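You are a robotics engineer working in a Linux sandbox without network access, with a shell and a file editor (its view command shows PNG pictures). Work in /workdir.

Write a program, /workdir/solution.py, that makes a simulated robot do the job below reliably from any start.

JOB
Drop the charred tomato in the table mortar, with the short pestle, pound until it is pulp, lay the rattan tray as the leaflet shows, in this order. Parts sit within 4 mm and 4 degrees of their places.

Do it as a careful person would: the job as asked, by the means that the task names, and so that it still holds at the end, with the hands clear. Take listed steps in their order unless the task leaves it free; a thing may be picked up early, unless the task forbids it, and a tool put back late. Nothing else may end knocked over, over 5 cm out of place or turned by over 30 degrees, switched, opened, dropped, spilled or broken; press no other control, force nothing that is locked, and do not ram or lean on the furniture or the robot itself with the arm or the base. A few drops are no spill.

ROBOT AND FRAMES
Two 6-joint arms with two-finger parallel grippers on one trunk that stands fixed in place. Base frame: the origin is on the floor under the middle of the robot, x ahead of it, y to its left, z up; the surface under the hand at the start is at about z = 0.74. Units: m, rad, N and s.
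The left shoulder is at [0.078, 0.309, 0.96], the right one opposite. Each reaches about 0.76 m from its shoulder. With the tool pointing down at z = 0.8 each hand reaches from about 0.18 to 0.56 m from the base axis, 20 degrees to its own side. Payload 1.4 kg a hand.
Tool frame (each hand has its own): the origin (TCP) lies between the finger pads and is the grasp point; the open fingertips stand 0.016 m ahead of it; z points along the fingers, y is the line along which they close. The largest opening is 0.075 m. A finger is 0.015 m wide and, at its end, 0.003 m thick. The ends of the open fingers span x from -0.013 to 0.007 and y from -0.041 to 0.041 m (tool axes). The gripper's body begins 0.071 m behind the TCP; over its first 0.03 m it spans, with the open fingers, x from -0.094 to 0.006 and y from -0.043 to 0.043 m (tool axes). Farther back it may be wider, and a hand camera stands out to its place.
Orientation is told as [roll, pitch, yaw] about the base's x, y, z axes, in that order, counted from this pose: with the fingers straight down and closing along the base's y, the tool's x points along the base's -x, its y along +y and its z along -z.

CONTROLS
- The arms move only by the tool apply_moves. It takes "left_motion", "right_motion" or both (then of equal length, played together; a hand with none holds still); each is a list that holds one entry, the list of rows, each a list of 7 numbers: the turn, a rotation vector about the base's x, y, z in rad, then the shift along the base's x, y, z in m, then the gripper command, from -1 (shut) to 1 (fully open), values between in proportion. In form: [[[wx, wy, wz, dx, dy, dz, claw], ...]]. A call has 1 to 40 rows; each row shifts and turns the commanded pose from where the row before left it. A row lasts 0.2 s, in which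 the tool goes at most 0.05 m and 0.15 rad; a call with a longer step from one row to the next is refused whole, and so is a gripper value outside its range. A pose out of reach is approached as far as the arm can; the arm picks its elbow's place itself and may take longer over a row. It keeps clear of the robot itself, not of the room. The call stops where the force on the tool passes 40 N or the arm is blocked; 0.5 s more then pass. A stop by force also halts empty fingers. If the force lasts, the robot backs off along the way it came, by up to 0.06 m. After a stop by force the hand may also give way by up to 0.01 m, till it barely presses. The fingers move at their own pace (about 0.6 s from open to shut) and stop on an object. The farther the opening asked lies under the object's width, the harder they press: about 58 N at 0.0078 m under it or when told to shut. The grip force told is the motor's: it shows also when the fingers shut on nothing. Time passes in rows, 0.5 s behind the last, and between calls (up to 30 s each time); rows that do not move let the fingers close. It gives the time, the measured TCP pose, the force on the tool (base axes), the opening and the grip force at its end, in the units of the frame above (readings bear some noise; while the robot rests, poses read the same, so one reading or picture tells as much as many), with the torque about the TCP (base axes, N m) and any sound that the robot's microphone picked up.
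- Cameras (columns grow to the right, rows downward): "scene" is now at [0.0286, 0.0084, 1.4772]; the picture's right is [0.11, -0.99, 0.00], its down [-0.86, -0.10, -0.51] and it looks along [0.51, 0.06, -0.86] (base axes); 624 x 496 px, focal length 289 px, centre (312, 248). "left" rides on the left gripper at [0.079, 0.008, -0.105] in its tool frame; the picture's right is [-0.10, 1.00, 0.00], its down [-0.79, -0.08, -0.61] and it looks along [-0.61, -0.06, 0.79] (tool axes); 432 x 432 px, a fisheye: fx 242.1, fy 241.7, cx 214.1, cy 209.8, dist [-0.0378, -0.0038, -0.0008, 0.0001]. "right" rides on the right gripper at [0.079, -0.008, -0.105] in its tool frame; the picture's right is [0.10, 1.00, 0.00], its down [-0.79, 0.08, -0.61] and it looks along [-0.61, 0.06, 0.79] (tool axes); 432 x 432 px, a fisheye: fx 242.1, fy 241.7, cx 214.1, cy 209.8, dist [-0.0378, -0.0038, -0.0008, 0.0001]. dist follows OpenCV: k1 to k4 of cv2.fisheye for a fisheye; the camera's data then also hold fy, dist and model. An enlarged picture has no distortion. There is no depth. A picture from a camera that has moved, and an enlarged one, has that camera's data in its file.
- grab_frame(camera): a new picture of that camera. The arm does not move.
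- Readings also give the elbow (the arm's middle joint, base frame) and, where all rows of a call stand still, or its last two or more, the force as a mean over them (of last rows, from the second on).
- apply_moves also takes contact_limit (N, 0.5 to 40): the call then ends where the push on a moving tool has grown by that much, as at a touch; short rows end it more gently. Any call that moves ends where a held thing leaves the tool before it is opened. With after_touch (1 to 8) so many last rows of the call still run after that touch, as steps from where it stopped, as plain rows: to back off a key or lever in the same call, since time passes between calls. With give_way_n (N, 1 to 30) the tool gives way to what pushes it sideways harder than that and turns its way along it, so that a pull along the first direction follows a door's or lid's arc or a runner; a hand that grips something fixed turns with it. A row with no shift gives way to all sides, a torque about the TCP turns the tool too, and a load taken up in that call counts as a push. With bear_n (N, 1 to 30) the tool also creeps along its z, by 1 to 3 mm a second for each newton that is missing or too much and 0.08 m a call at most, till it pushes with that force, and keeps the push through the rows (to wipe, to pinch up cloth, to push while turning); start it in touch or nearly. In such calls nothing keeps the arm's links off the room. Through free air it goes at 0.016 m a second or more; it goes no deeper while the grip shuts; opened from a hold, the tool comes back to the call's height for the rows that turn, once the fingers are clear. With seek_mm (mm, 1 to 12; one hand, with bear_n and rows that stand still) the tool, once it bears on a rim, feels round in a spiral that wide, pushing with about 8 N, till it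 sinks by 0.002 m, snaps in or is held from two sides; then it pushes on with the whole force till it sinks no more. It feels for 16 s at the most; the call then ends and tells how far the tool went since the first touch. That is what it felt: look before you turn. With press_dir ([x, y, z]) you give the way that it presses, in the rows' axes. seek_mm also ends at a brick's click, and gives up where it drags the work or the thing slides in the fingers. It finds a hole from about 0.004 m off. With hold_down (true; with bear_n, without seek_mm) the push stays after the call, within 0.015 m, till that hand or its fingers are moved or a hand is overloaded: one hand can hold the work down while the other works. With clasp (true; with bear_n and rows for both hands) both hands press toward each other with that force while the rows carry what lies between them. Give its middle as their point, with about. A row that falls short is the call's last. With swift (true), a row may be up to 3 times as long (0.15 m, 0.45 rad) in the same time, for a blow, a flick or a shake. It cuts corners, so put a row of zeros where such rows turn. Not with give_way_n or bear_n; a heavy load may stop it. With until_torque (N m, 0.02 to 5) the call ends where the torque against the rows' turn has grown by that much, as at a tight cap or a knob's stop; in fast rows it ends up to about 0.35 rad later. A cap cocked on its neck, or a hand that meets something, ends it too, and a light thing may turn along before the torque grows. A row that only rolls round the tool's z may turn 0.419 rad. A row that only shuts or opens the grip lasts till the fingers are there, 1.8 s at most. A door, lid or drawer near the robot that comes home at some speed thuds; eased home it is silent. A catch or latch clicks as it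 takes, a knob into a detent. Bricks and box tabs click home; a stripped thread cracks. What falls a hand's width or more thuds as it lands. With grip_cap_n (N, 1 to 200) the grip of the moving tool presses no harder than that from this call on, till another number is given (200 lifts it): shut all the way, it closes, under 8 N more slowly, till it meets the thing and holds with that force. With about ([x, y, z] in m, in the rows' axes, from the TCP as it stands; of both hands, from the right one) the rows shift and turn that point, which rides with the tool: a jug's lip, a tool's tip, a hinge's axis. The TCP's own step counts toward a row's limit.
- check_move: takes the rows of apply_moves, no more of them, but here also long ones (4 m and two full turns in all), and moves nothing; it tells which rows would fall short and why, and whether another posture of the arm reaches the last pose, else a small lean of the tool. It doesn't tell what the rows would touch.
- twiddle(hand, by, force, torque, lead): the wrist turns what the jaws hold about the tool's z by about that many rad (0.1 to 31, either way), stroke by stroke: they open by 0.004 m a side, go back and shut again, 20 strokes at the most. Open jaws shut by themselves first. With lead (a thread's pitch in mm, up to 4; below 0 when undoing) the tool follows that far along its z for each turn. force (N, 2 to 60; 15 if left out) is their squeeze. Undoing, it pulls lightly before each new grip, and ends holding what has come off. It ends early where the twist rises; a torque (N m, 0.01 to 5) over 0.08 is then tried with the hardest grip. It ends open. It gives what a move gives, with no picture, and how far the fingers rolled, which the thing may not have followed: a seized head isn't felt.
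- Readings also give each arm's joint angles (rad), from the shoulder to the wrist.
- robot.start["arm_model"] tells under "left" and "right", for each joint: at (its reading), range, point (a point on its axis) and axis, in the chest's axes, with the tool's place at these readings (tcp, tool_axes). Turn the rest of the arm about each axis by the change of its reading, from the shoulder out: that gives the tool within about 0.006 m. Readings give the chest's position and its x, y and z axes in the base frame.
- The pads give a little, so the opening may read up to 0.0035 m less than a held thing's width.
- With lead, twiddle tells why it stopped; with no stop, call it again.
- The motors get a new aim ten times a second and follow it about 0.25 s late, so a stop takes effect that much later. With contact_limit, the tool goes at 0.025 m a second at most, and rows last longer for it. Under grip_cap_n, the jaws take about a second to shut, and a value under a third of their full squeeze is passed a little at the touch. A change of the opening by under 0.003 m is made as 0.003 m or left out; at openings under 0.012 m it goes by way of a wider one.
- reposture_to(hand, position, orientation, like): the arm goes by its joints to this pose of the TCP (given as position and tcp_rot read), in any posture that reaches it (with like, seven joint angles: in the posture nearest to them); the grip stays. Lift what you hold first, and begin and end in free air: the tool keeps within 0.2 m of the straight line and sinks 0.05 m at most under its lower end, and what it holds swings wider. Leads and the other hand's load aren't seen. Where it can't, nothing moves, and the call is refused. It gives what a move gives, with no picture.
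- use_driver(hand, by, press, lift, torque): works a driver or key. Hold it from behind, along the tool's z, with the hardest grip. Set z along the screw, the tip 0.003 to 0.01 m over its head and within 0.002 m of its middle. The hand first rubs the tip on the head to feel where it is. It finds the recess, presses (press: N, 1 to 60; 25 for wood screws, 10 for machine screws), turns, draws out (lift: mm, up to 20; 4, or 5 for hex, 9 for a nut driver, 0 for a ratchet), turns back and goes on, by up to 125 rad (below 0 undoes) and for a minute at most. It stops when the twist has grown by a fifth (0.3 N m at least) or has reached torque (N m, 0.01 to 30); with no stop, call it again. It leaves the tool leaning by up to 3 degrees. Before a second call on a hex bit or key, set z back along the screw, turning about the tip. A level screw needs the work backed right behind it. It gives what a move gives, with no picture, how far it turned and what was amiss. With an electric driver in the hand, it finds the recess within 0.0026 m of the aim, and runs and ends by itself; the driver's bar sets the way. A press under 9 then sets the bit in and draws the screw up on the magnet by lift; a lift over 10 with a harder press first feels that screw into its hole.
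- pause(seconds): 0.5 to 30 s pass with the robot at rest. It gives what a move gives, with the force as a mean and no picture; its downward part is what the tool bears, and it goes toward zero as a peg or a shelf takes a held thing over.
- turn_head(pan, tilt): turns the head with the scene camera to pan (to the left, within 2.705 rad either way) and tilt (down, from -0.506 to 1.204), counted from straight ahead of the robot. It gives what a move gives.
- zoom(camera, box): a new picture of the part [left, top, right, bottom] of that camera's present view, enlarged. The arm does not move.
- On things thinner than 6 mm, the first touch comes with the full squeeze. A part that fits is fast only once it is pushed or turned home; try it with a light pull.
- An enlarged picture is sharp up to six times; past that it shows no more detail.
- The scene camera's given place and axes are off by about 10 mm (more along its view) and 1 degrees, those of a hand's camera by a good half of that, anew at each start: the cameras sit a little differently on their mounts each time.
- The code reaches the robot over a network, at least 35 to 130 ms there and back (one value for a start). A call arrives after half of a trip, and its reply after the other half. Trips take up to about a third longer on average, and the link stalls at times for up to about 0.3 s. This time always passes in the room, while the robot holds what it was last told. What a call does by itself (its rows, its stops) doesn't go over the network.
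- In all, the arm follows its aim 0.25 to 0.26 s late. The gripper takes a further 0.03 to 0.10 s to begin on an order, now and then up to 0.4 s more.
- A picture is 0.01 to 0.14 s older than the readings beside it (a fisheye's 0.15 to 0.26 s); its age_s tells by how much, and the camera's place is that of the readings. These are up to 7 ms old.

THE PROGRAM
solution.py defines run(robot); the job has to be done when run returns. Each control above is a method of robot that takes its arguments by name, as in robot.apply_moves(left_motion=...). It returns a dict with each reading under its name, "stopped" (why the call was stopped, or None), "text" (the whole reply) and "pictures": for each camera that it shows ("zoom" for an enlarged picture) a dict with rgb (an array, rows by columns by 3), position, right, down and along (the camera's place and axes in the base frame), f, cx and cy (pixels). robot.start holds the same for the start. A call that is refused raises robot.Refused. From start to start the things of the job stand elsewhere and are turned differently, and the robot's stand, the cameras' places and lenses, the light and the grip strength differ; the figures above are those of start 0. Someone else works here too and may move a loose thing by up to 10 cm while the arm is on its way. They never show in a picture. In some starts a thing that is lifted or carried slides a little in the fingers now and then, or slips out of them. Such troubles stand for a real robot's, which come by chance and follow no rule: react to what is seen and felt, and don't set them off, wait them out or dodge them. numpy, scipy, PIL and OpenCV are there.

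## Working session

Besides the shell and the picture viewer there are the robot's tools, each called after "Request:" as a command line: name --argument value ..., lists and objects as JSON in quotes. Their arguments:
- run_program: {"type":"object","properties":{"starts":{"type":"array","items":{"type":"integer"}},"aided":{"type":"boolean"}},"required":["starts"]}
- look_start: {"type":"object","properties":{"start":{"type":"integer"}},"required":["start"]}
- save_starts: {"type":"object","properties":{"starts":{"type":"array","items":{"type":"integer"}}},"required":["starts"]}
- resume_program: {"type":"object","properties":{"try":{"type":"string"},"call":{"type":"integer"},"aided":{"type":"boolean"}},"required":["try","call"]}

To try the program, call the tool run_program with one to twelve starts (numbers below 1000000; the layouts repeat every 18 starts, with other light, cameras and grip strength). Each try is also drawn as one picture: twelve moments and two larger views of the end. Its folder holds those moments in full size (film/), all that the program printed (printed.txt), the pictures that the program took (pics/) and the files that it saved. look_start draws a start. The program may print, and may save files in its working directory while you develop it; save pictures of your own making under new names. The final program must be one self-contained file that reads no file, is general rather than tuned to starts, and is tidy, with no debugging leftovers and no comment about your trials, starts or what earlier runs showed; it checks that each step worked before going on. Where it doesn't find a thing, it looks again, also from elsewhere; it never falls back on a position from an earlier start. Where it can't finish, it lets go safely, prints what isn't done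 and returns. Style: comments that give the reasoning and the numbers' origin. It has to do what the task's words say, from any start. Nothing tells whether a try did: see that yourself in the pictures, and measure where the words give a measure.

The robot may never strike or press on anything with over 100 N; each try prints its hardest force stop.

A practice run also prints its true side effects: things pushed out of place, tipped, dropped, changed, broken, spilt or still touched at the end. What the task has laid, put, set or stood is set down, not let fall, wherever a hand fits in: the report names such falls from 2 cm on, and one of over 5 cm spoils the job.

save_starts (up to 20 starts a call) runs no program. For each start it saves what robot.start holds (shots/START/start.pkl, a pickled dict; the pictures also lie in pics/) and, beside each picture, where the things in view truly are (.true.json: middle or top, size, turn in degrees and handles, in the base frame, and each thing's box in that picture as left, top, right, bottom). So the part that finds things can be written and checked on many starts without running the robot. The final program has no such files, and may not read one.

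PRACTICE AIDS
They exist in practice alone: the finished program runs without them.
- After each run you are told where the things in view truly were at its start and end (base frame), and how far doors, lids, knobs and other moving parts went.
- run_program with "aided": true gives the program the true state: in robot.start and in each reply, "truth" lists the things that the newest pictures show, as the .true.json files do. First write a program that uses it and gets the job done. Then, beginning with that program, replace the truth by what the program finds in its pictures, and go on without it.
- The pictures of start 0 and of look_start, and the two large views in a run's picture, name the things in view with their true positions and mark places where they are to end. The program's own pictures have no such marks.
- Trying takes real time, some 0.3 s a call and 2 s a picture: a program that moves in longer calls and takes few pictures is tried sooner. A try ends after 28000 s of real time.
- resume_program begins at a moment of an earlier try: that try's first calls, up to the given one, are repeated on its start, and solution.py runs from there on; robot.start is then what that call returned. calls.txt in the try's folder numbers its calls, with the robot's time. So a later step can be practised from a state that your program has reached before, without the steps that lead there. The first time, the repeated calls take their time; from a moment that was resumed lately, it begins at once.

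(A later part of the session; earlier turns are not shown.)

Request:
run_program --starts '[21,18,19,23,27,28,30,32,33,34]' --aided true

```text
start 21: the program ran to its end; ended at 711 s after 472 calls; force stops 0; side effects: none; picture: runs/014_start21/film.png
truly, at the start (base frame, m): charred tomato middle [0.456, -0.244, 0.761], turned -63.0 degrees; table mortar middle [0.311, -0.217, 0.786], turned -83.0 degrees; short pestle middle [0.435, -0.163, 0.815], turned -83.0 degrees; rattan tray middle [0.413, 0.091, 0.783], turned -93.0 degrees; rice basket middle [0.308, 0.434, 0.779], turned -96.0 degrees; sticky rice ball middle [0.299, -0.355, 0.767], turned -83.0 degrees; basket lid middle [0.321, 0.553, 0.771], turned -96.0 degrees; round aubergine middle [0.55, -0.322, 0.762], turned -83.0 degrees; rice basket middle [0.419, 0.422, 0.779], turned -96.0 degrees; sticky rice ball middle [0.383, -0.344, 0.767], turned -83.0 degrees; basket lid middle [0.432, 0.541, 0.771], turned -96.0 degrees; round aubergine middle [0.54, -0.248, 0.762], turned -83.0 degrees; rice basket middle [0.53, 0.41, 0.779], turned -96.0 degrees; sticky rice ball middle [0.468, -0.333, 0.767], turned -83.0 degrees; basket lid middle [0.543, 0.529, 0.771], turned -96.0 degrees; round aubergine middle [0.53, -0.174, 0.762], turned -83.0 degrees
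truly, at the end (base frame, m): table mortar middle [0.412, 0.091, 0.849], turned -76.0 degrees; short pestle middle [0.434, -0.163, 0.815], turned -82.0 degrees; rattan tray middle [0.413, 0.091, 0.783], turned -93.0 degrees; rice basket middle [0.351, -0.003, 0.842], turned 177.0 degrees; basket lid middle [0.363, 0.193, 0.876], turned -160.0 degrees; round aubergine middle [0.465, -0.013, 0.825], turned -45.0 degrees; rice basket middle [0.525, 0.085, 0.842], turned -138.0 degrees; basket lid middle [0.526, 0.084, 0.876], turned -153.0 degrees; round aubergine middle [0.477, 0.189, 0.825], turned -11.0 degrees; rice basket middle [0.362, 0.192, 0.842], turned -123.0 degrees; basket lid middle [0.351, -0.004, 0.876], turned -168.0 degrees; round aubergine middle [0.294, 0.099, 0.825], turned -39.0 degrees; basket tray middle [0.425, 0.482, 0.747], turned -96.0 degrees; serving tray middle [0.412, -0.255, 0.762], turned -83.0 degrees; red napkin middle [0.482, -0.708, 0.757], its own corners [[0.414, -0.629, 0.741], [0.411, -0.782, 0.741], [0.549, -0.757, 0.741], [0.531, -0.619, 0.743]], 28% lying open
Trying again: the rice ball is not where it was.

start 18: the program ran to its end; ended at 802 s after 517 calls; force stops 0; side effects: none; picture: runs/014_start18/film.png
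truly, at the start (base frame, m): charred tomato middle [0.548, -0.279, 0.761], turned -68.0 degrees; table mortar middle [0.406, -0.24, 0.786], turned -88.0 degrees; short pestle middle [0.535, -0.197, 0.815], turned -88.0 degrees; rattan tray middle [0.537, 0.037, 0.783], turned -91.0 degrees; rice basket middle [0.402, 0.325, 0.779], turned -91.0 degrees; sticky rice ball middle [0.381, -0.376, 0.767], turned -88.0 degrees; basket lid middle [0.404, 0.445, 0.771], turned -91.0 degrees; round aubergine middle [0.634, -0.367, 0.762], turned -88.0 degrees; rice basket middle [0.514, 0.324, 0.779], turned -91.0 degrees; sticky rice ball middle [0.466, -0.373, 0.767], turned -88.0 degrees; basket lid middle [0.516, 0.444, 0.771], turned -91.0 degrees; round aubergine middle [0.631, -0.292, 0.762], turned -88.0 degrees; rice basket middle [0.626, 0.322, 0.779], turned -91.0 degrees; sticky rice ball middle [0.551, -0.37, 0.767], turned -88.0 degrees; basket lid middle [0.628, 0.442, 0.771], turned -91.0 degrees; round aubergine middle [0.629, -0.217, 0.762], turned -88.0 degrees
truly, at the end (base frame, m): table mortar middle [0.536, 0.038, 0.849], turned -28.0 degrees; short pestle middle [0.535, -0.196, 0.815], turned -88.0 degrees; rattan tray middle [0.537, 0.037, 0.783], turned -91.0 degrees; rice basket middle [0.653, 0.034, 0.842], turned -119.0 degrees; sticky rice ball middle [0.481, 0.135, 0.842], turned -29.0 degrees; basket lid middle [0.653, 0.035, 0.876], turned -162.0 degrees; round aubergine middle [0.419, 0.039, 0.825], turned -38.0 degrees; rice basket middle [0.482, 0.134, 0.842], turned -111.0 degrees; basket lid middle [0.482, -0.06, 0.876], turned -149.0 degrees; round aubergine middle [0.597, 0.141, 0.825], turned -17.0 degrees; rice basket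 middle [0.482, -0.06, 0.842], turned -140.0 degrees; basket lid middle [0.482, 0.133, 0.876], turned -126.0 degrees; round aubergine middle [0.597, -0.066, 0.825], turned -80.0 degrees; basket tray middle [0.515, 0.384, 0.747], turned -91.0 degrees; serving tray middle [0.503, -0.286, 0.762], turned -88.0 degrees

start 19: the program ran to its end; ended at 756 s after 489 calls; force stops 0; side effects: none; picture: runs/014_start19/film.png
truly, at the start (base frame, m): charred tomato middle [0.507, -0.291, 0.761], turned -64.0 degrees; table mortar middle [0.363, -0.262, 0.786], turned -84.0 degrees; short pestle middle [0.488, -0.21, 0.815], turned -84.0 degrees; rattan tray middle [0.483, 0.04, 0.783], turned -90.0 degrees; rice basket middle [0.356, 0.338, 0.779], turned -81.0 degrees; sticky rice ball middle [0.348, -0.4, 0.767], turned -84.0 degrees; basket lid middle [0.338, 0.456, 0.771], turned -81.0 degrees; round aubergine middle [0.6, -0.372, 0.762], turned -84.0 degrees; rice basket middle [0.467, 0.355, 0.779], turned -81.0 degrees; sticky rice ball middle [0.433, -0.39, 0.767], turned -84.0 degrees; basket lid middle [0.448, 0.474, 0.771], turned -81.0 degrees; round aubergine middle [0.592, -0.297, 0.762], turned -84.0 degrees; rice basket middle [0.578, 0.372, 0.779], turned -81.0 degrees; sticky rice ball middle [0.517, -0.381, 0.767], turned -84.0 degrees; basket lid middle [0.559, 0.491, 0.771], turned -81.0 degrees; round aubergine middle [0.583, -0.223, 0.762], turned -84.0 degrees
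truly, at the end (base frame, m): table mortar middle [0.482, 0.041, 0.849], turned -60.0 degrees; short pestle middle [0.487, -0.21, 0.815], turned -84.0 degrees; rattan tray middle [0.483, 0.04, 0.783], turned -90.0 degrees; rice basket middle [0.425, -0.059, 0.842], turned -146.0 degrees; sticky rice ball middle [0.426, -0.059, 0.842], turned -31.0 degrees; basket lid middle [0.429, 0.138, 0.876], turned -133.0 degrees; round aubergine middle [0.541, -0.062, 0.825], turned -49.0 degrees; rice basket middle [0.597, 0.039, 0.842], turned -111.0 degrees; basket lid middle [0.596, 0.039, 0.876], turned -131.0 degrees; round aubergine middle [0.542, 0.142, 0.825], turned 14.0 degrees; rice basket middle [0.428, 0.138, 0.842], turned -107.0 degrees; basket lid middle [0.426, -0.06, 0.876], turned -146.0 degrees; round aubergine middle [0.365, 0.041, 0.825], turned -63.0 degrees; basket tray middle [0.458, 0.414, 0.747], turned -81.0 degrees; serving tray middle [0.463, -0.301, 0.762], turned -84.0 degrees
Trying again: the basket is not where it was.

start 23: the program ran to its end; ended at 744 s after 477 calls; force stops 0; side effects: none; picture: runs/014_start23/film.png
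truly, at the start (base frame, m): charred tomato middle [0.496, -0.269, 0.761], turned -66.0 degrees; table mortar middle [0.353, -0.235, 0.786], turned -86.0 degrees; short pestle middle [0.48, -0.187, 0.815], turned -86.0 degrees; rattan tray middle [0.477, 0.05, 0.783], turned -90.0 degrees; rice basket middle [0.349, 0.383, 0.779], turned -105.0 degrees; sticky rice ball middle [0.334, -0.372, 0.767], turned -86.0 degrees; basket lid middle [0.38, 0.499, 0.771], turned -105.0 degrees; round aubergine middle [0.586, -0.353, 0.762], turned -86.0 degrees; rice basket middle [0.457, 0.354, 0.779], turned -105.0 degrees; sticky rice ball middle [0.418, -0.366, 0.767], turned -86.0 degrees; basket lid middle [0.488, 0.47, 0.771], turned -105.0 degrees; round aubergine middle [0.58, -0.278, 0.762], turned -86.0 degrees; rice basket middle [0.565, 0.325, 0.779], turned -105.0 degrees; sticky rice ball middle [0.503, -0.359, 0.767], turned -86.0 degrees; basket lid middle [0.596, 0.441, 0.771], turned -105.0 degrees; basket tray middle [0.473, 0.412, 0.747], turned -105.0 degrees
truly, at the end (base frame, m): table mortar middle [0.478, 0.052, 0.849], turned -73.0 degrees; short pestle middle [0.479, -0.187, 0.815], turned -86.0 degrees; rattan tray middle [0.477, 0.05, 0.783], turned -90.0 degrees; rice basket middle [0.42, -0.049, 0.842], turned -167.0 degrees; basket lid middle [0.421, -0.05, 0.876], turned 178.0 degrees; round aubergine middle [0.535, -0.052, 0.825], turned -51.0 degrees; rice basket middle [0.591, 0.05, 0.842], turned -138.0 degrees; basket lid middle [0.42, 0.147, 0.876], turned -150.0 degrees; round aubergine middle [0.534, 0.154, 0.825], turned 14.0 degrees; rice basket middle [0.42, 0.148, 0.842], turned -125.0 degrees; basket lid middle [0.59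, 0.05, 0.876], turned -146.0 degrees; round aubergine middle [0.358, 0.05, 0.825], turned -58.0 degrees; basket tray middle [0.473, 0.412, 0.747], turned -105.0 degrees; serving tray middle [0.452, -0.278, 0.762], turned -86.0 degrees

start 27: the program ran to its end; ended at 705 s after 473 calls; force stops 0; side effects: none; picture: runs/014_start27/film.png
truly, at the start (base frame, m): charred tomato middle [0.5, -0.286, 0.761], turned -66.0 degrees; table mortar middle [0.356, -0.252, 0.786], turned -86.0 degrees; short pestle middle [0.483, -0.205, 0.815], turned -86.0 degrees; rattan tray middle [0.491, 0.043, 0.783], turned -89.0 degrees; rice basket middle [0.376, 0.342, 0.779], turned -79.0 degrees; sticky rice ball middle [0.337, -0.389, 0.767], turned -86.0 degrees; basket lid middle [0.353, 0.46, 0.771], turned -79.0 degrees; round aubergine middle [0.589, -0.37, 0.762], turned -86.0 degrees; rice basket middle [0.486, 0.364, 0.779], turned -79.0 degrees; sticky rice ball middle [0.422, -0.383, 0.767], turned -86.0 degrees; basket lid middle [0.463, 0.482, 0.771], turned -79.0 degrees; round aubergine middle [0.583, -0.295, 0.762], turned -86.0 degrees; rice basket middle [0.596, 0.386, 0.779], turned -79.0 degrees; sticky rice ball middle [0.506, -0.376, 0.767], turned -86.0 degrees; basket lid middle [0.573, 0.504, 0.771], turned -79.0 degrees; round aubergine middle [0.578, -0.221, 0.762], turned -86.0 degrees
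truly, at the end (base frame, m): table mortar middle [0.489, 0.042, 0.849], turned -81.0 degrees; short pestle middle [0.482, -0.205, 0.815], turned -86.0 degrees; rattan tray middle [0.491, 0.043, 0.783], turned -89.0 degrees; rice basket middle [0.606, 0.044, 0.842], turned -108.0 degrees; basket lid middle [0.437, -0.058, 0.876], turned -150.0 degrees; round aubergine middle [0.548, 0.147, 0.825], turned 20.0 degrees; rice basket middle [0.437, -0.057, 0.842], turned -137.0 degrees; basket lid middle [0.606, 0.044, 0.876], turned -128.0 degrees; round aubergine middle [0.553, -0.058, 0.825], turned -60.0 degrees; rice basket middle [0.434, 0.136, 0.842], turned -104.0 degrees; basket lid middle [0.435, 0.135, 0.876], turned -124.0 degrees; round aubergine middle [0.373, 0.04, 0.825], turned -66.0 degrees; basket tray middle [0.475, 0.423, 0.747], turned -79.0 degrees; serving tray middle [0.455, -0.295, 0.762], turned -86.0 degrees
Not done: a rice ball in each basket.

start 28: the program ran to its end; ended at 839 s after 549 calls; force stops 0; side effects: none; picture: runs/014_start28/film.png
truly, at the start (base frame, m): charred tomato middle [0.552, -0.265, 0.761], turned -70.0 degrees; table mortar middle [0.412, -0.22, 0.786], turned -90.0 degrees; short pestle middle [0.542, -0.182, 0.815], turned -90.0 degrees; rattan tray middle [0.514, 0.051, 0.783], turned -88.0 degrees; rice basket middle [0.418, 0.338, 0.779], turned -90.0 degrees; sticky rice ball middle [0.382, -0.355, 0.767], turned -90.0 degrees; basket lid middle [0.418, 0.458, 0.771], turned -90.0 degrees; rice basket middle [0.53, 0.338, 0.779], turned -90.0 degrees; sticky rice ball middle [0.467, -0.355, 0.767], turned -90.0 degrees; basket lid middle [0.53, 0.458, 0.771], turned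 -90.0 degrees; round aubergine middle [0.635, -0.28, 0.762], turned -90.0 degrees; rice basket middle [0.642, 0.338, 0.779], turned -90.0 degrees; sticky rice ball middle [0.552, -0.355, 0.767], turned -90.0 degrees; basket lid middle [0.642, 0.458, 0.771], turned -90.0 degrees; round aubergine middle [0.635, -0.205, 0.762], turned -90.0 degrees; serving tray middle [0.507, -0.27, 0.762], turned -90.0 degrees
truly, at the end (base frame, m): table mortar middle [0.511, 0.051, 0.849], turned -47.0 degrees; short pestle middle [0.542, -0.181, 0.815], turned -90.0 degrees; rattan tray middle [0.514, 0.051, 0.783], turned -88.0 degrees; rice basket middle [0.628, 0.054, 0.842], turned -122.0 degrees; basket lid middle [0.626, 0.054, 0.876], turned -149.0 degrees; round aubergine middle [0.57, 0.156, 0.825], turned -22.0 degrees; rice basket middle [0.461, -0.047, 0.842], turned -139.0 degrees; basket lid middle [0.461, -0.048, 0.876], turned -150.0 degrees; round aubergine middle [0.577, -0.05, 0.825], turned -61.0 degrees; rice basket middle [0.456, 0.146, 0.842], turned -127.0 degrees; sticky rice ball middle [0.455, 0.146, 0.842], turned -38.0 degrees; basket lid middle [0.455, 0.146, 0.876], turned -126.0 degrees; round aubergine middle [0.397, 0.047, 0.825], turned -54.0 degrees; basket tray middle [0.53, 0.398, 0.747], turned -90.0 degrees; serving tray middle [0.507, -0.27, 0.762], turned -90.0 degrees

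start 30: the program ran to its end; ended at 796 s after 524 calls; force stops 0; side effects: none; picture: runs/014_start30/film.png
truly, at the start (base frame, m): charred tomato middle [0.549, -0.272, 0.761], turned -68.0 degrees; table mortar middle [0.407, -0.233, 0.786], turned -88.0 degrees; short pestle middle [0.536, -0.19, 0.815], turned -88.0 degrees; rattan tray middle [0.534, 0.047, 0.783], turned -90.0 degrees; rice basket middle [0.381, 0.305, 0.779], turned -89.0 degrees; sticky rice ball middle [0.382, -0.368, 0.767], turned -88.0 degrees; basket lid middle [0.38, 0.425, 0.771], turned -89.0 degrees; round aubergine middle [0.634, -0.36, 0.762], turned -88.0 degrees; rice basket middle [0.493, 0.306, 0.779], turned -89.0 degrees; sticky rice ball middle [0.467, -0.366, 0.767], turned -88.0 degrees; basket lid middle [0.492, 0.426, 0.771], turned -89.0 degrees; round aubergine middle [0.632, -0.285, 0.762], turned -88.0 degrees; rice basket middle [0.605, 0.308, 0.779], turned -89.0 degrees; sticky rice ball middle [0.552, -0.363, 0.767], turned -88.0 degrees; basket lid middle [0.604, 0.428, 0.771], turned -89.0 degrees; round aubergine middle [0.629, -0.21, 0.762], turned -88.0 degrees
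truly, at the end (base frame, m): table mortar middle [0.533, 0.049, 0.849], turned -36.0 degrees; short pestle middle [0.537, -0.189, 0.815], turned -88.0 degrees; rattan tray middle [0.534, 0.047, 0.783], turned -90.0 degrees; rice basket middle [0.65, 0.046, 0.842], turned -116.0 degrees; basket lid middle [0.649, 0.047, 0.876], turned -159.0 degrees; round aubergine middle [0.592, 0.15, 0.825], turned -5.0 degrees; rice basket middle [0.478, 0.145, 0.842], turned -112.0 degrees; basket lid middle [0.479, 0.145, 0.876], turned -128.0 degrees; round aubergine middle [0.415, 0.047, 0.825], turned 9.0 degrees; rice basket middle [0.477, -0.05, 0.842], turned -132.0 degrees; basket lid middle [0.476, -0.051, 0.876], turned -144.0 degrees; round aubergine middle [0.591, -0.053, 0.825], turned -80.0 degrees; basket tray middle [0.493, 0.366, 0.747], turned -89.0 degrees; serving tray middle [0.504, -0.279, 0.762], turned -88.0 degrees
Trying again: the aubergine is not where it was.

start 32: the program ran to its end; ended at 773 s after 506 calls; force stops 0; side effects: none; picture: runs/014_start32/film.png
truly, at the start (base frame, m): charred tomato middle [0.55, -0.25, 0.761], turned -66.0 degrees; table mortar middle [0.407, -0.216, 0.786], turned -86.0 degrees; short pestle middle [0.533, -0.168, 0.815], turned -86.0 degrees; rattan tray middle [0.53, 0.086, 0.783], turned -95.0 degrees; rice basket middle [0.401, 0.38, 0.779], turned -95.0 degrees; sticky rice ball middle [0.387, -0.353, 0.767], turned -86.0 degrees; basket lid middle [0.411, 0.5, 0.771], turned -95.0 degrees; round aubergine middle [0.64, -0.333, 0.762], turned -86.0 degrees; rice basket middle [0.513, 0.371, 0.779], turned -95.0 degrees; sticky rice ball middle [0.472, -0.346,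 0.767], turned -86.0 degrees; basket lid middle [0.522, 0.491, 0.771], turned -95.0 degrees; round aubergine middle [0.634, -0.258, 0.762], turned -86.0 degrees; rice basket middle [0.624, 0.362, 0.779], turned -95.0 degrees; sticky rice ball middle [0.557, -0.34, 0.767], turned -86.0 degrees; basket lid middle [0.634, 0.481, 0.771], turned -95.0 degrees; round aubergine middle [0.628, -0.183, 0.762], turned -86.0 degrees
truly, at the end (base frame, m): table mortar middle [0.529, 0.087, 0.849], turned -19.0 degrees; short pestle middle [0.534, -0.167, 0.815], turned -86.0 degrees; rattan tray middle [0.53, 0.086, 0.783], turned -95.0 degrees; rice basket middle [0.645, 0.075, 0.842], turned -141.0 degrees; basket lid middle [0.483, 0.186, 0.876], turned -140.0 degrees; round aubergine middle [0.579, -0.021, 0.825], turned -48.0 degrees; rice basket middle [0.482, 0.187, 0.842], turned -111.0 degrees; basket lid middle [0.645, 0.073, 0.876], turned -164.0 degrees; round aubergine middle [0.597, 0.182, 0.825], turned -16.0 degrees; rice basket middle [0.465, -0.008, 0.842], turned -137.0 degrees; basket lid middle [0.464, -0.007, 0.876], turned -149.0 degrees; round aubergine middle [0.413, 0.096, 0.825], turned -55.0 degrees; basket tray middle [0.517, 0.431, 0.747], turned -95.0 degrees; serving tray middle [0.505, -0.258, 0.762], turned -86.0 degrees

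start 33: the program ran to its end; ended at 753 s after 481 calls; force stops 0; side effects: none; picture: runs/014_start33/film.png
truly, at the start (base frame, m): charred tomato middle [0.502, -0.215, 0.761], turned -70.0 degrees; table mortar middle [0.362, -0.17, 0.786], turned -90.0 degrees; short pestle middle [0.492, -0.132, 0.815], turned -90.0 degrees; rattan tray middle [0.477, 0.1, 0.783], turned -90.0 degrees; rice basket middle [0.362, 0.375, 0.779], turned -88.0 degrees; sticky rice ball middle [0.332, -0.305, 0.767], turned -90.0 degrees; basket lid middle [0.357, 0.495, 0.771], turned -88.0 degrees; round aubergine middle [0.585, -0.305, 0.762], turned -90.0 degrees; rice basket middle [0.474, 0.379, 0.779], turned -88.0 degrees; sticky rice ball middle [0.417, -0.305, 0.767], turned -90.0 degrees; basket lid middle [0.469, 0.499, 0.771], turned -88.0 degrees; round aubergine middle [0.585, -0.23, 0.762], turned -90.0 degrees; rice basket middle [0.585, 0.383, 0.779], turned -88.0 degrees; sticky rice ball middle [0.502, -0.305, 0.767], turned -90.0 degrees; basket lid middle [0.581, 0.503, 0.771], turned -88.0 degrees; round aubergine middle [0.585, -0.155, 0.762], turned -90.0 degrees
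truly, at the end (base frame, m): table mortar middle [0.474, 0.102, 0.849], turned -65.0 degrees; short pestle middle [0.493, -0.131, 0.815], turned -90.0 degrees; rattan tray middle [0.477, 0.1, 0.783], turned -90.0 degrees; rice basket middle [0.421, 0.002, 0.842], turned -145.0 degrees; basket lid middle [0.421, 0.002, 0.876], turned -160.0 degrees; round aubergine middle [0.359, 0.099, 0.825], turned -56.0 degrees; rice basket middle [0.588, 0.101, 0.842], turned -118.0 degrees; basket lid middle [0.588, 0.101, 0.876], turned -134.0 degrees; round aubergine middle [0.535, -0.002, 0.825], turned -67.0 degrees; rice basket middle [0.419, 0.198, 0.842], turned -111.0 degrees; basket lid middle [0.419, 0.197, 0.876], turned -123.0 degrees; round aubergine middle [0.535, 0.202, 0.825], turned -34.0 degrees; basket tray middle [0.471, 0.439, 0.747], turned -88.0 degrees; serving tray middle [0.457, -0.22, 0.762], turned -90.0 degrees

start 34: the program ran to its end; ended at 727 s after 456 calls; force stops 0; side effects: none; picture: runs/014_start34/film.png
truly, at the start (base frame, m): charred tomato middle [0.5, -0.321, 0.761], turned -71.0 degrees; table mortar middle [0.36, -0.274, 0.786], turned -91.0 degrees; short pestle middle [0.491, -0.238, 0.815], turned -91.0 degrees; rattan tray middle [0.477, 0.0, 0.783], turned -90.0 degrees; rice basket middle [0.373, 0.287, 0.779], turned -89.0 degrees; sticky rice ball middle [0.328, -0.408, 0.767], turned -91.0 degrees; basket lid middle [0.372, 0.407, 0.771], turned -89.0 degrees; rice basket middle [0.485, 0.289, 0.779], turned -89.0 degrees; sticky rice ball middle [0.413, -0.41, 0.767], turned -91.0 degrees; basket lid middle [0.484, 0.409, 0.771], turned -89.0 degrees; round aubergine middle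 [0.582, -0.338, 0.762], turned -91.0 degrees; rice basket middle [0.597, 0.29, 0.779], turned -89.0 degrees; sticky rice ball middle [0.498, -0.411, 0.767], turned -91.0 degrees; basket lid middle [0.596, 0.41, 0.771], turned -89.0 degrees; round aubergine middle [0.584, -0.263, 0.762], turned -91.0 degrees; serving tray middle [0.454, -0.326, 0.762], turned -91.0 degrees
truly, at the end (base frame, m): table mortar middle [0.475, 0.002, 0.849], turned -64.0 degrees; short pestle middle [0.492, -0.237, 0.815], turned -91.0 degrees; rattan tray middle [0.477, 0.0, 0.783], turned -90.0 degrees; rice basket middle [0.589, 0.0, 0.842], turned -113.0 degrees; basket lid middle [0.588, 0.001, 0.876], turned -137.0 degrees; round aubergine middle [0.536, -0.102, 0.825], turned -56.0 degrees; rice basket middle [0.42, 0.097, 0.842], turned -117.0 degrees; basket lid middle [0.421, 0.096, 0.876], turned -132.0 degrees; round aubergine middle [0.537, 0.103, 0.825], turned -42.0 degrees; rice basket middle [0.421, -0.097, 0.842], turned -145.0 degrees; basket lid middle [0.42, -0.097, 0.876], turned -149.0 degrees; round aubergine middle [0.359, 0.001, 0.825], turned -70.0 degrees; basket tray middle [0.484, 0.349, 0.747], turned -89.0 degrees; serving tray middle [0.455, -0.326, 0.762], turned -91.0 degrees
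Not done: a rice ball in each basket.
```

```bash
cd /workdir/dev; python chk.py 014; python balls.py 014 | cut -c10-125; grep -c . /tmp/o3; grep -e FAIL -e Error /tmp/o3 | cut -c1-150; grep -e "mor .*tom" /tmp/o3 | cut -c1-100
```

```text
014_start18 mor(-1,1) aub(-1,3)(-0,-0)(3,0) bas(3,-1)(-0,-2)(3,-0) ric(3,1)(-1,1)(-1,1) lid(0,1)(0,-1)(0,0)
014_start19 mor(-1,1) aub(0,-0)(0,1)(-1,0) bas(1,-1)(2,0)(-1,-1) ric(-1,1)(-2,0)(1,0) lid(-1,0)(1,0)(1,-1)
014_start21 mor(-1,0) aub(-0,-1)(-1,2)(-2,1) bas(-1,-0)(0,0)(-0,1) ric(-2,0)(-2,1)(-1,0) lid(1,-1)(1,1)(0,-1)
014_start23 mor(1,2) aub(-2,2)(-1,-0)(-1,0) bas(1,0)(-0,0)(-0,-1) ric(-2,0)(0,1)(0,0) lid(-1,0)(0,-1)(1,-1)
014_start27 mor(-2,-1) aub(-0,1)(-0,-1)(1,0) bas(2,-1)(1,-4)(1,-1) ric(-4,-4)(-1,-1)(1,0) lid(0,0)(1,-1)(0,-1)
014_start28 mor(-3,0) aub(1,1)(1,0)(0,-1) bas(1,-1)(2,-1)(0,2) ric(0,-1)(-1,0)(0,0) lid(-2,0)(-1,0)(0,-1)
014_start30 mor(-1,2) aub(-1,1)(-1,-0)(-2,2) bas(3,-1)(0,0)(-0,1) ric(1,2)(-2,-1)(-1,1) lid(-1,1)(1,0)(-1,-1)
014_start32 mor(-1,1) aub(-1,-1)(1,-0)(-1,-0) bas(2,-1)(-0,-1)(-0,-1) ric(2,1)(-1,0)(0,1) lid(0,-2)(1,-1)(-1,1)
014_start33 mor(-3,2) aub(-1,-0)(0,-1)(-1,0) bas(-2,1)(-2,0)(1,-0) ric(2,-1)(-1,-2)(0,0) lid(0,0)(0,-1)(0,0)
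014_start34 mor(-2,2) aub(1,1)(0,1)(0,0) bas(-1,0)(-0,-1)(1,1) ric(3,-3)(1,1)(-1,1) lid(-1,1)(1,-1)(-1,0)
18 360 l tilt 51 az -48 | w52 b(2,2,31)t1 k(0,-1,-1) | w56 b(2,2,-2)t0 k(0,-1,-1) | w44 b(2,2,-2)t0 k(0,-1,-1) | w45
18 391 r tilt 18 az 30 | w51 b(-0,2,23)t0 k(-0,0,-1) | w55 b(-0,2,-2)t0 k(-0,0,-1) | w45 b(-0,2,-2)t0 k(-0,0,-1) | w
18 419 r tilt 42 az 46 | w51 b(-1,2,28)t1 k(0,1,-1) | w55 b(0,2,-2)t0 k(0,1,-1) | w45 b(0,2,-2)t0 k(0,1,-1) | w45 b(
19 333 r tilt 44 az 44 | w51 b(0,2,28)t0 k(0,0,-1) | w55 b(0,2,-2)t0 k(0,0,-1) | w45 b(0,2,-2)t0 k(0,0,-1) | w45 b(0
19 362 r tilt 33 az 50 | w51 b(-0,2,28)t0 k(0,0,-1) | w56 b(-0,2,-2)t0 k(0,0,-1) | w46 b(-0,2,-2)t0 k(0,0,-1) | w46 
19 390 r tilt 15 az 34 | w52 b(0,-0,27)t0 k(-1,0,-1) | w56 b(0,-0,-2)t0 k(-1,0,-1) | w46 b(0,-0,-2)t0 k(-1,0,-1) | w
21 308 r tilt 39 az 40 | w51 b(-1,2,27)t0 k(1,1,-1) | w55 b(-1,2,-2)t0 k(1,1,-1) | w45 b(-1,2,-2)t0 k(1,1,-1) | w45 
21 334 r tilt 33 az 58 | w52 b(-0,3,28)t1 k(1,1,-1) | w56 b(0,3,-2)t0 k(1,1,-1) | w44 b(0,3,-2)t0 k(1,1,-1) | w44 b(
21 370 r tilt 15 az 45 | w51 b(-1,1,27)t0 k(0,0,-1) | w55 b(-1,1,-2)t0 k(0,0,-1) | w45 b(-1,1,-2)t0 k(0,0,-1) | w45 
23 326 r tilt 48 az 52 | w52 b(1,1,32)t1 k(0,0,-1) | w56 b(-1,2,-2)t0 k(0,0,-1) | w43 b(-1,2,-2)t0 k(0,0,-1) | w43 b
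23 354 r tilt 32 az 52 | w52 b(0,1,28)t1 k(1,-0,-1) | w56 b(2,1,-2)t0 k(1,-0,-1) | w46 b(2,1,-2)t0 k(1,-0,-1) | w46 
23 385 r tilt 15 az 36 | w52 b(-1,0,21)t0 k(0,0,-1) | w56 b(-1,0,-2)t0 k(-1,0,-1) | w44 b(-1,0,-2)t0 k(-1,0,-1) | w4
27 319 r tilt 51 az 50 | w50 b(-6,1,33)t1 k(-0,1,-1) | w54 b(-6,1,-2)t0 k(-0,1,-1) | w44 b(-6,1,-2)t0 k(-0,1,-1) | w
27 346 r tilt 15 az 33 | w52 b(1,-0,27)t0 k(-0,1,-1) | w56 b(1,-0,-2)t0 k(-0,1,-1) | w43 b(1,-0,-2)t0 k(-0,1,-1) | w
27 374 r tilt 32 az 49 | w51 b(-1,1,28)t0 k(0,1,-1) | w55 b(-1,1,-2)t0 k(0,1,-1) | w46 b(-1,1,-2)t0 k(0,1,-1) | w46 
28 397 l tilt 48 az -47 | w51 b(1,-0,24)t1 k(-0,-0,-1) | w55 b(1,-0,-2)t0 k(-0,-0,-1) | w45 b(1,-0,-2)t0 k(-0,-0,-1)
28 426 r tilt 18 az 33 | w51 b(-0,1,22)t0 k(-0,1,-1) | w56 b(-0,1,-2)t0 k(-0,1,-1) | w44 b(-0,1,-2)t0 k(-0,1,-1) | w
28 453 r tilt 39 az 49 | w53 b(0,2,29)t1 k(1,1,-1) | w57 b(0,2,-2)t0 k(1,1,-1) | w44 b(0,2,-2)t0 k(1,1,-1) | w44 b(0
30 374 l tilt 51 az -49 | w52 b(-0,2,29)t0 k(0,-0,-1) | w56 b(-0,2,-2)t0 k(0,-0,-1) | w46 b(-0,2,-2)t0 k(0,-0,-1) | 
30 403 r tilt 42 az 48 | w51 b(-2,1,31)t1 k(1,1,-1) | w55 b(-1,1,-2)t0 k(1,1,-1) | w46 b(-1,1,-2)t0 k(1,1,-1) | w46 
30 430 r tilt 18 az 31 | w52 b(-0,2,24)t1 k(-0,1,-1) | w56 b(-0,2,-2)t0 k(-0,1,-1) | w46 b(-0,2,-2)t0 k(-0,1,-1) | w
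32 346 l tilt 50 az -57 | w52 b(0,1,31)t0 k(0,-1,-1) | w56 b(1,3,-2)t0 k(0,1,-1) | w46 b(1,3,-2)t0 k(0,1,-1) | w46 b
32 376 r tilt 47 az 50 | w51 b(-1,1,28)t0 k(0,1,-1) | w55 b(-1,1,-2)t0 k(0,1,-1) | w45 b(-1,1,-2)t0 k(0,1,-1) | w45 
32 406 r tilt 18 az 37 | w52 b(0,1,24)t0 k(-0,0,-1) | w56 b(0,1,-2)t0 k(-0,0,-1) | w44 b(0,1,-2)t0 k(-0,0,-1) | w44 
33 326 l tilt 45 az -49 | w52 b(1,1,33)t1 k(1,-0,-1) | w56 b(2,0,-2)t0 k(1,-0,-1) | w46 b(2,0,-2)t0 k(1,-0,-1) | w46
33 353 r tilt 14 az 40 | w52 b(-0,1,20)t0 k(-0,1,-1) | w56 b(-0,1,-2)t0 k(-0,1,-1) | w46 b(-0,1,-2)t0 k(-0,1,-1) | w
33 383 r tilt 42 az 54 | w52 b(-1,1,28)t1 k(1,-0,-1) | w56 b(-1,1,-2)t0 k(1,1,-1) | w46 b(-1,1,-2)t0 k(1,1,-1) | w46
34 306 r tilt 42 az 36 | w51 b(1,1,28)t4 k(0,-0,-1) | w55 b(1,-4,-2)t0 k(0,-0,-1) | w45 b(1,-4,-2)t0 k(0,-0,-1) | w4
34 339 r tilt 24 az 49 | w52 b(0,1,20)t0 k(0,1,-1) | w56 b(1,1,-2)t0 k(0,1,-1) | w46 b(1,1,-2)t0 k(0,1,-1) | w46 b(1
34 366 r tilt 15 az 31 | w53 b(-0,0,23)t0 k(-0,0,-1) | w57 b(-1,2,-2)t0 k(-0,0,-1) | w44 b(-1,2,-2)t0 k(-0,0,-1) | w
120
4 tomato [-59.37  45.  ] mor R27:0> tom R27:10 11
17 tomato [-79.64  55.37] mor L31:0> tom R18:9 6
```

```bash
cd /workdir/dev; ls; wc -l src/*; ls /workdir /workdir/runs 2>/dev/null | head -100
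```

```text
D.pkl
SC.pkl
a.png
all2.sh
arm.py
arm2.py
arm3.py
b.png
b2.py
ba.py
ba2.py
balls.py
build.py
chk.py
col.py
dims.py
e1.py
ed.py
ev.py
fing.py
fr.py
h1.py
h2.py
h3.py
hand.pkl
kin.py
m0.png
m1.png
m2.png
mont.py
poses.pkl
poses2.pkl
q1.py
q2.py
raw.py
ring.py
ring2.py
rp.py
rs.py
show.py
slides.py
smoke.py
sol.py
src
src_v1
src_v2
src_v3
survey.py
t1.py
t10.py
t2.py
t2d.py
t3.py
t4.py
t5.py
t6.py
t7.py
t8.py
t9.py
tools.py
vis.py
weave.py
wrap.py
x1.py
x2.py
x3.py
x4.py
zero.py
   23 src/00_head.py
  129 src/10_kin.py
  207 src/20_shapes.py
   88 src/30_view.py
  235 src/40_fit.py
  217 src/50_table.py
  105 src/60_gripper.py
  345 src/70_arm.py
  261 src/80_handling.py
  270 src/90_job.py
 1880 total
/workdir:
dev
pics
runs
shots
solution.py
start0

/workdir/runs:
002_start1
003_start1
004_start0
004_start14
004_start3
005_start1
006_start1
007_start1
008_start0
008_start1
008_start3
009_start0
009_start3
010_start0
010_start1
010_start11
010_start3
010_start6
010_start7
011_start0
012_start20
012_start21
012_start22
012_start24
012_start25
012_start26
012_start29
012_start31
013_start18
013_start19
013_start21
013_start23
013_start27
013_start28
013_start30
013_start32
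013_start33
013_start34
014_start18
014_start19
014_start21
014_start23
014_start27
014_start28
014_start30
014_start32
014_start33
014_start34
```

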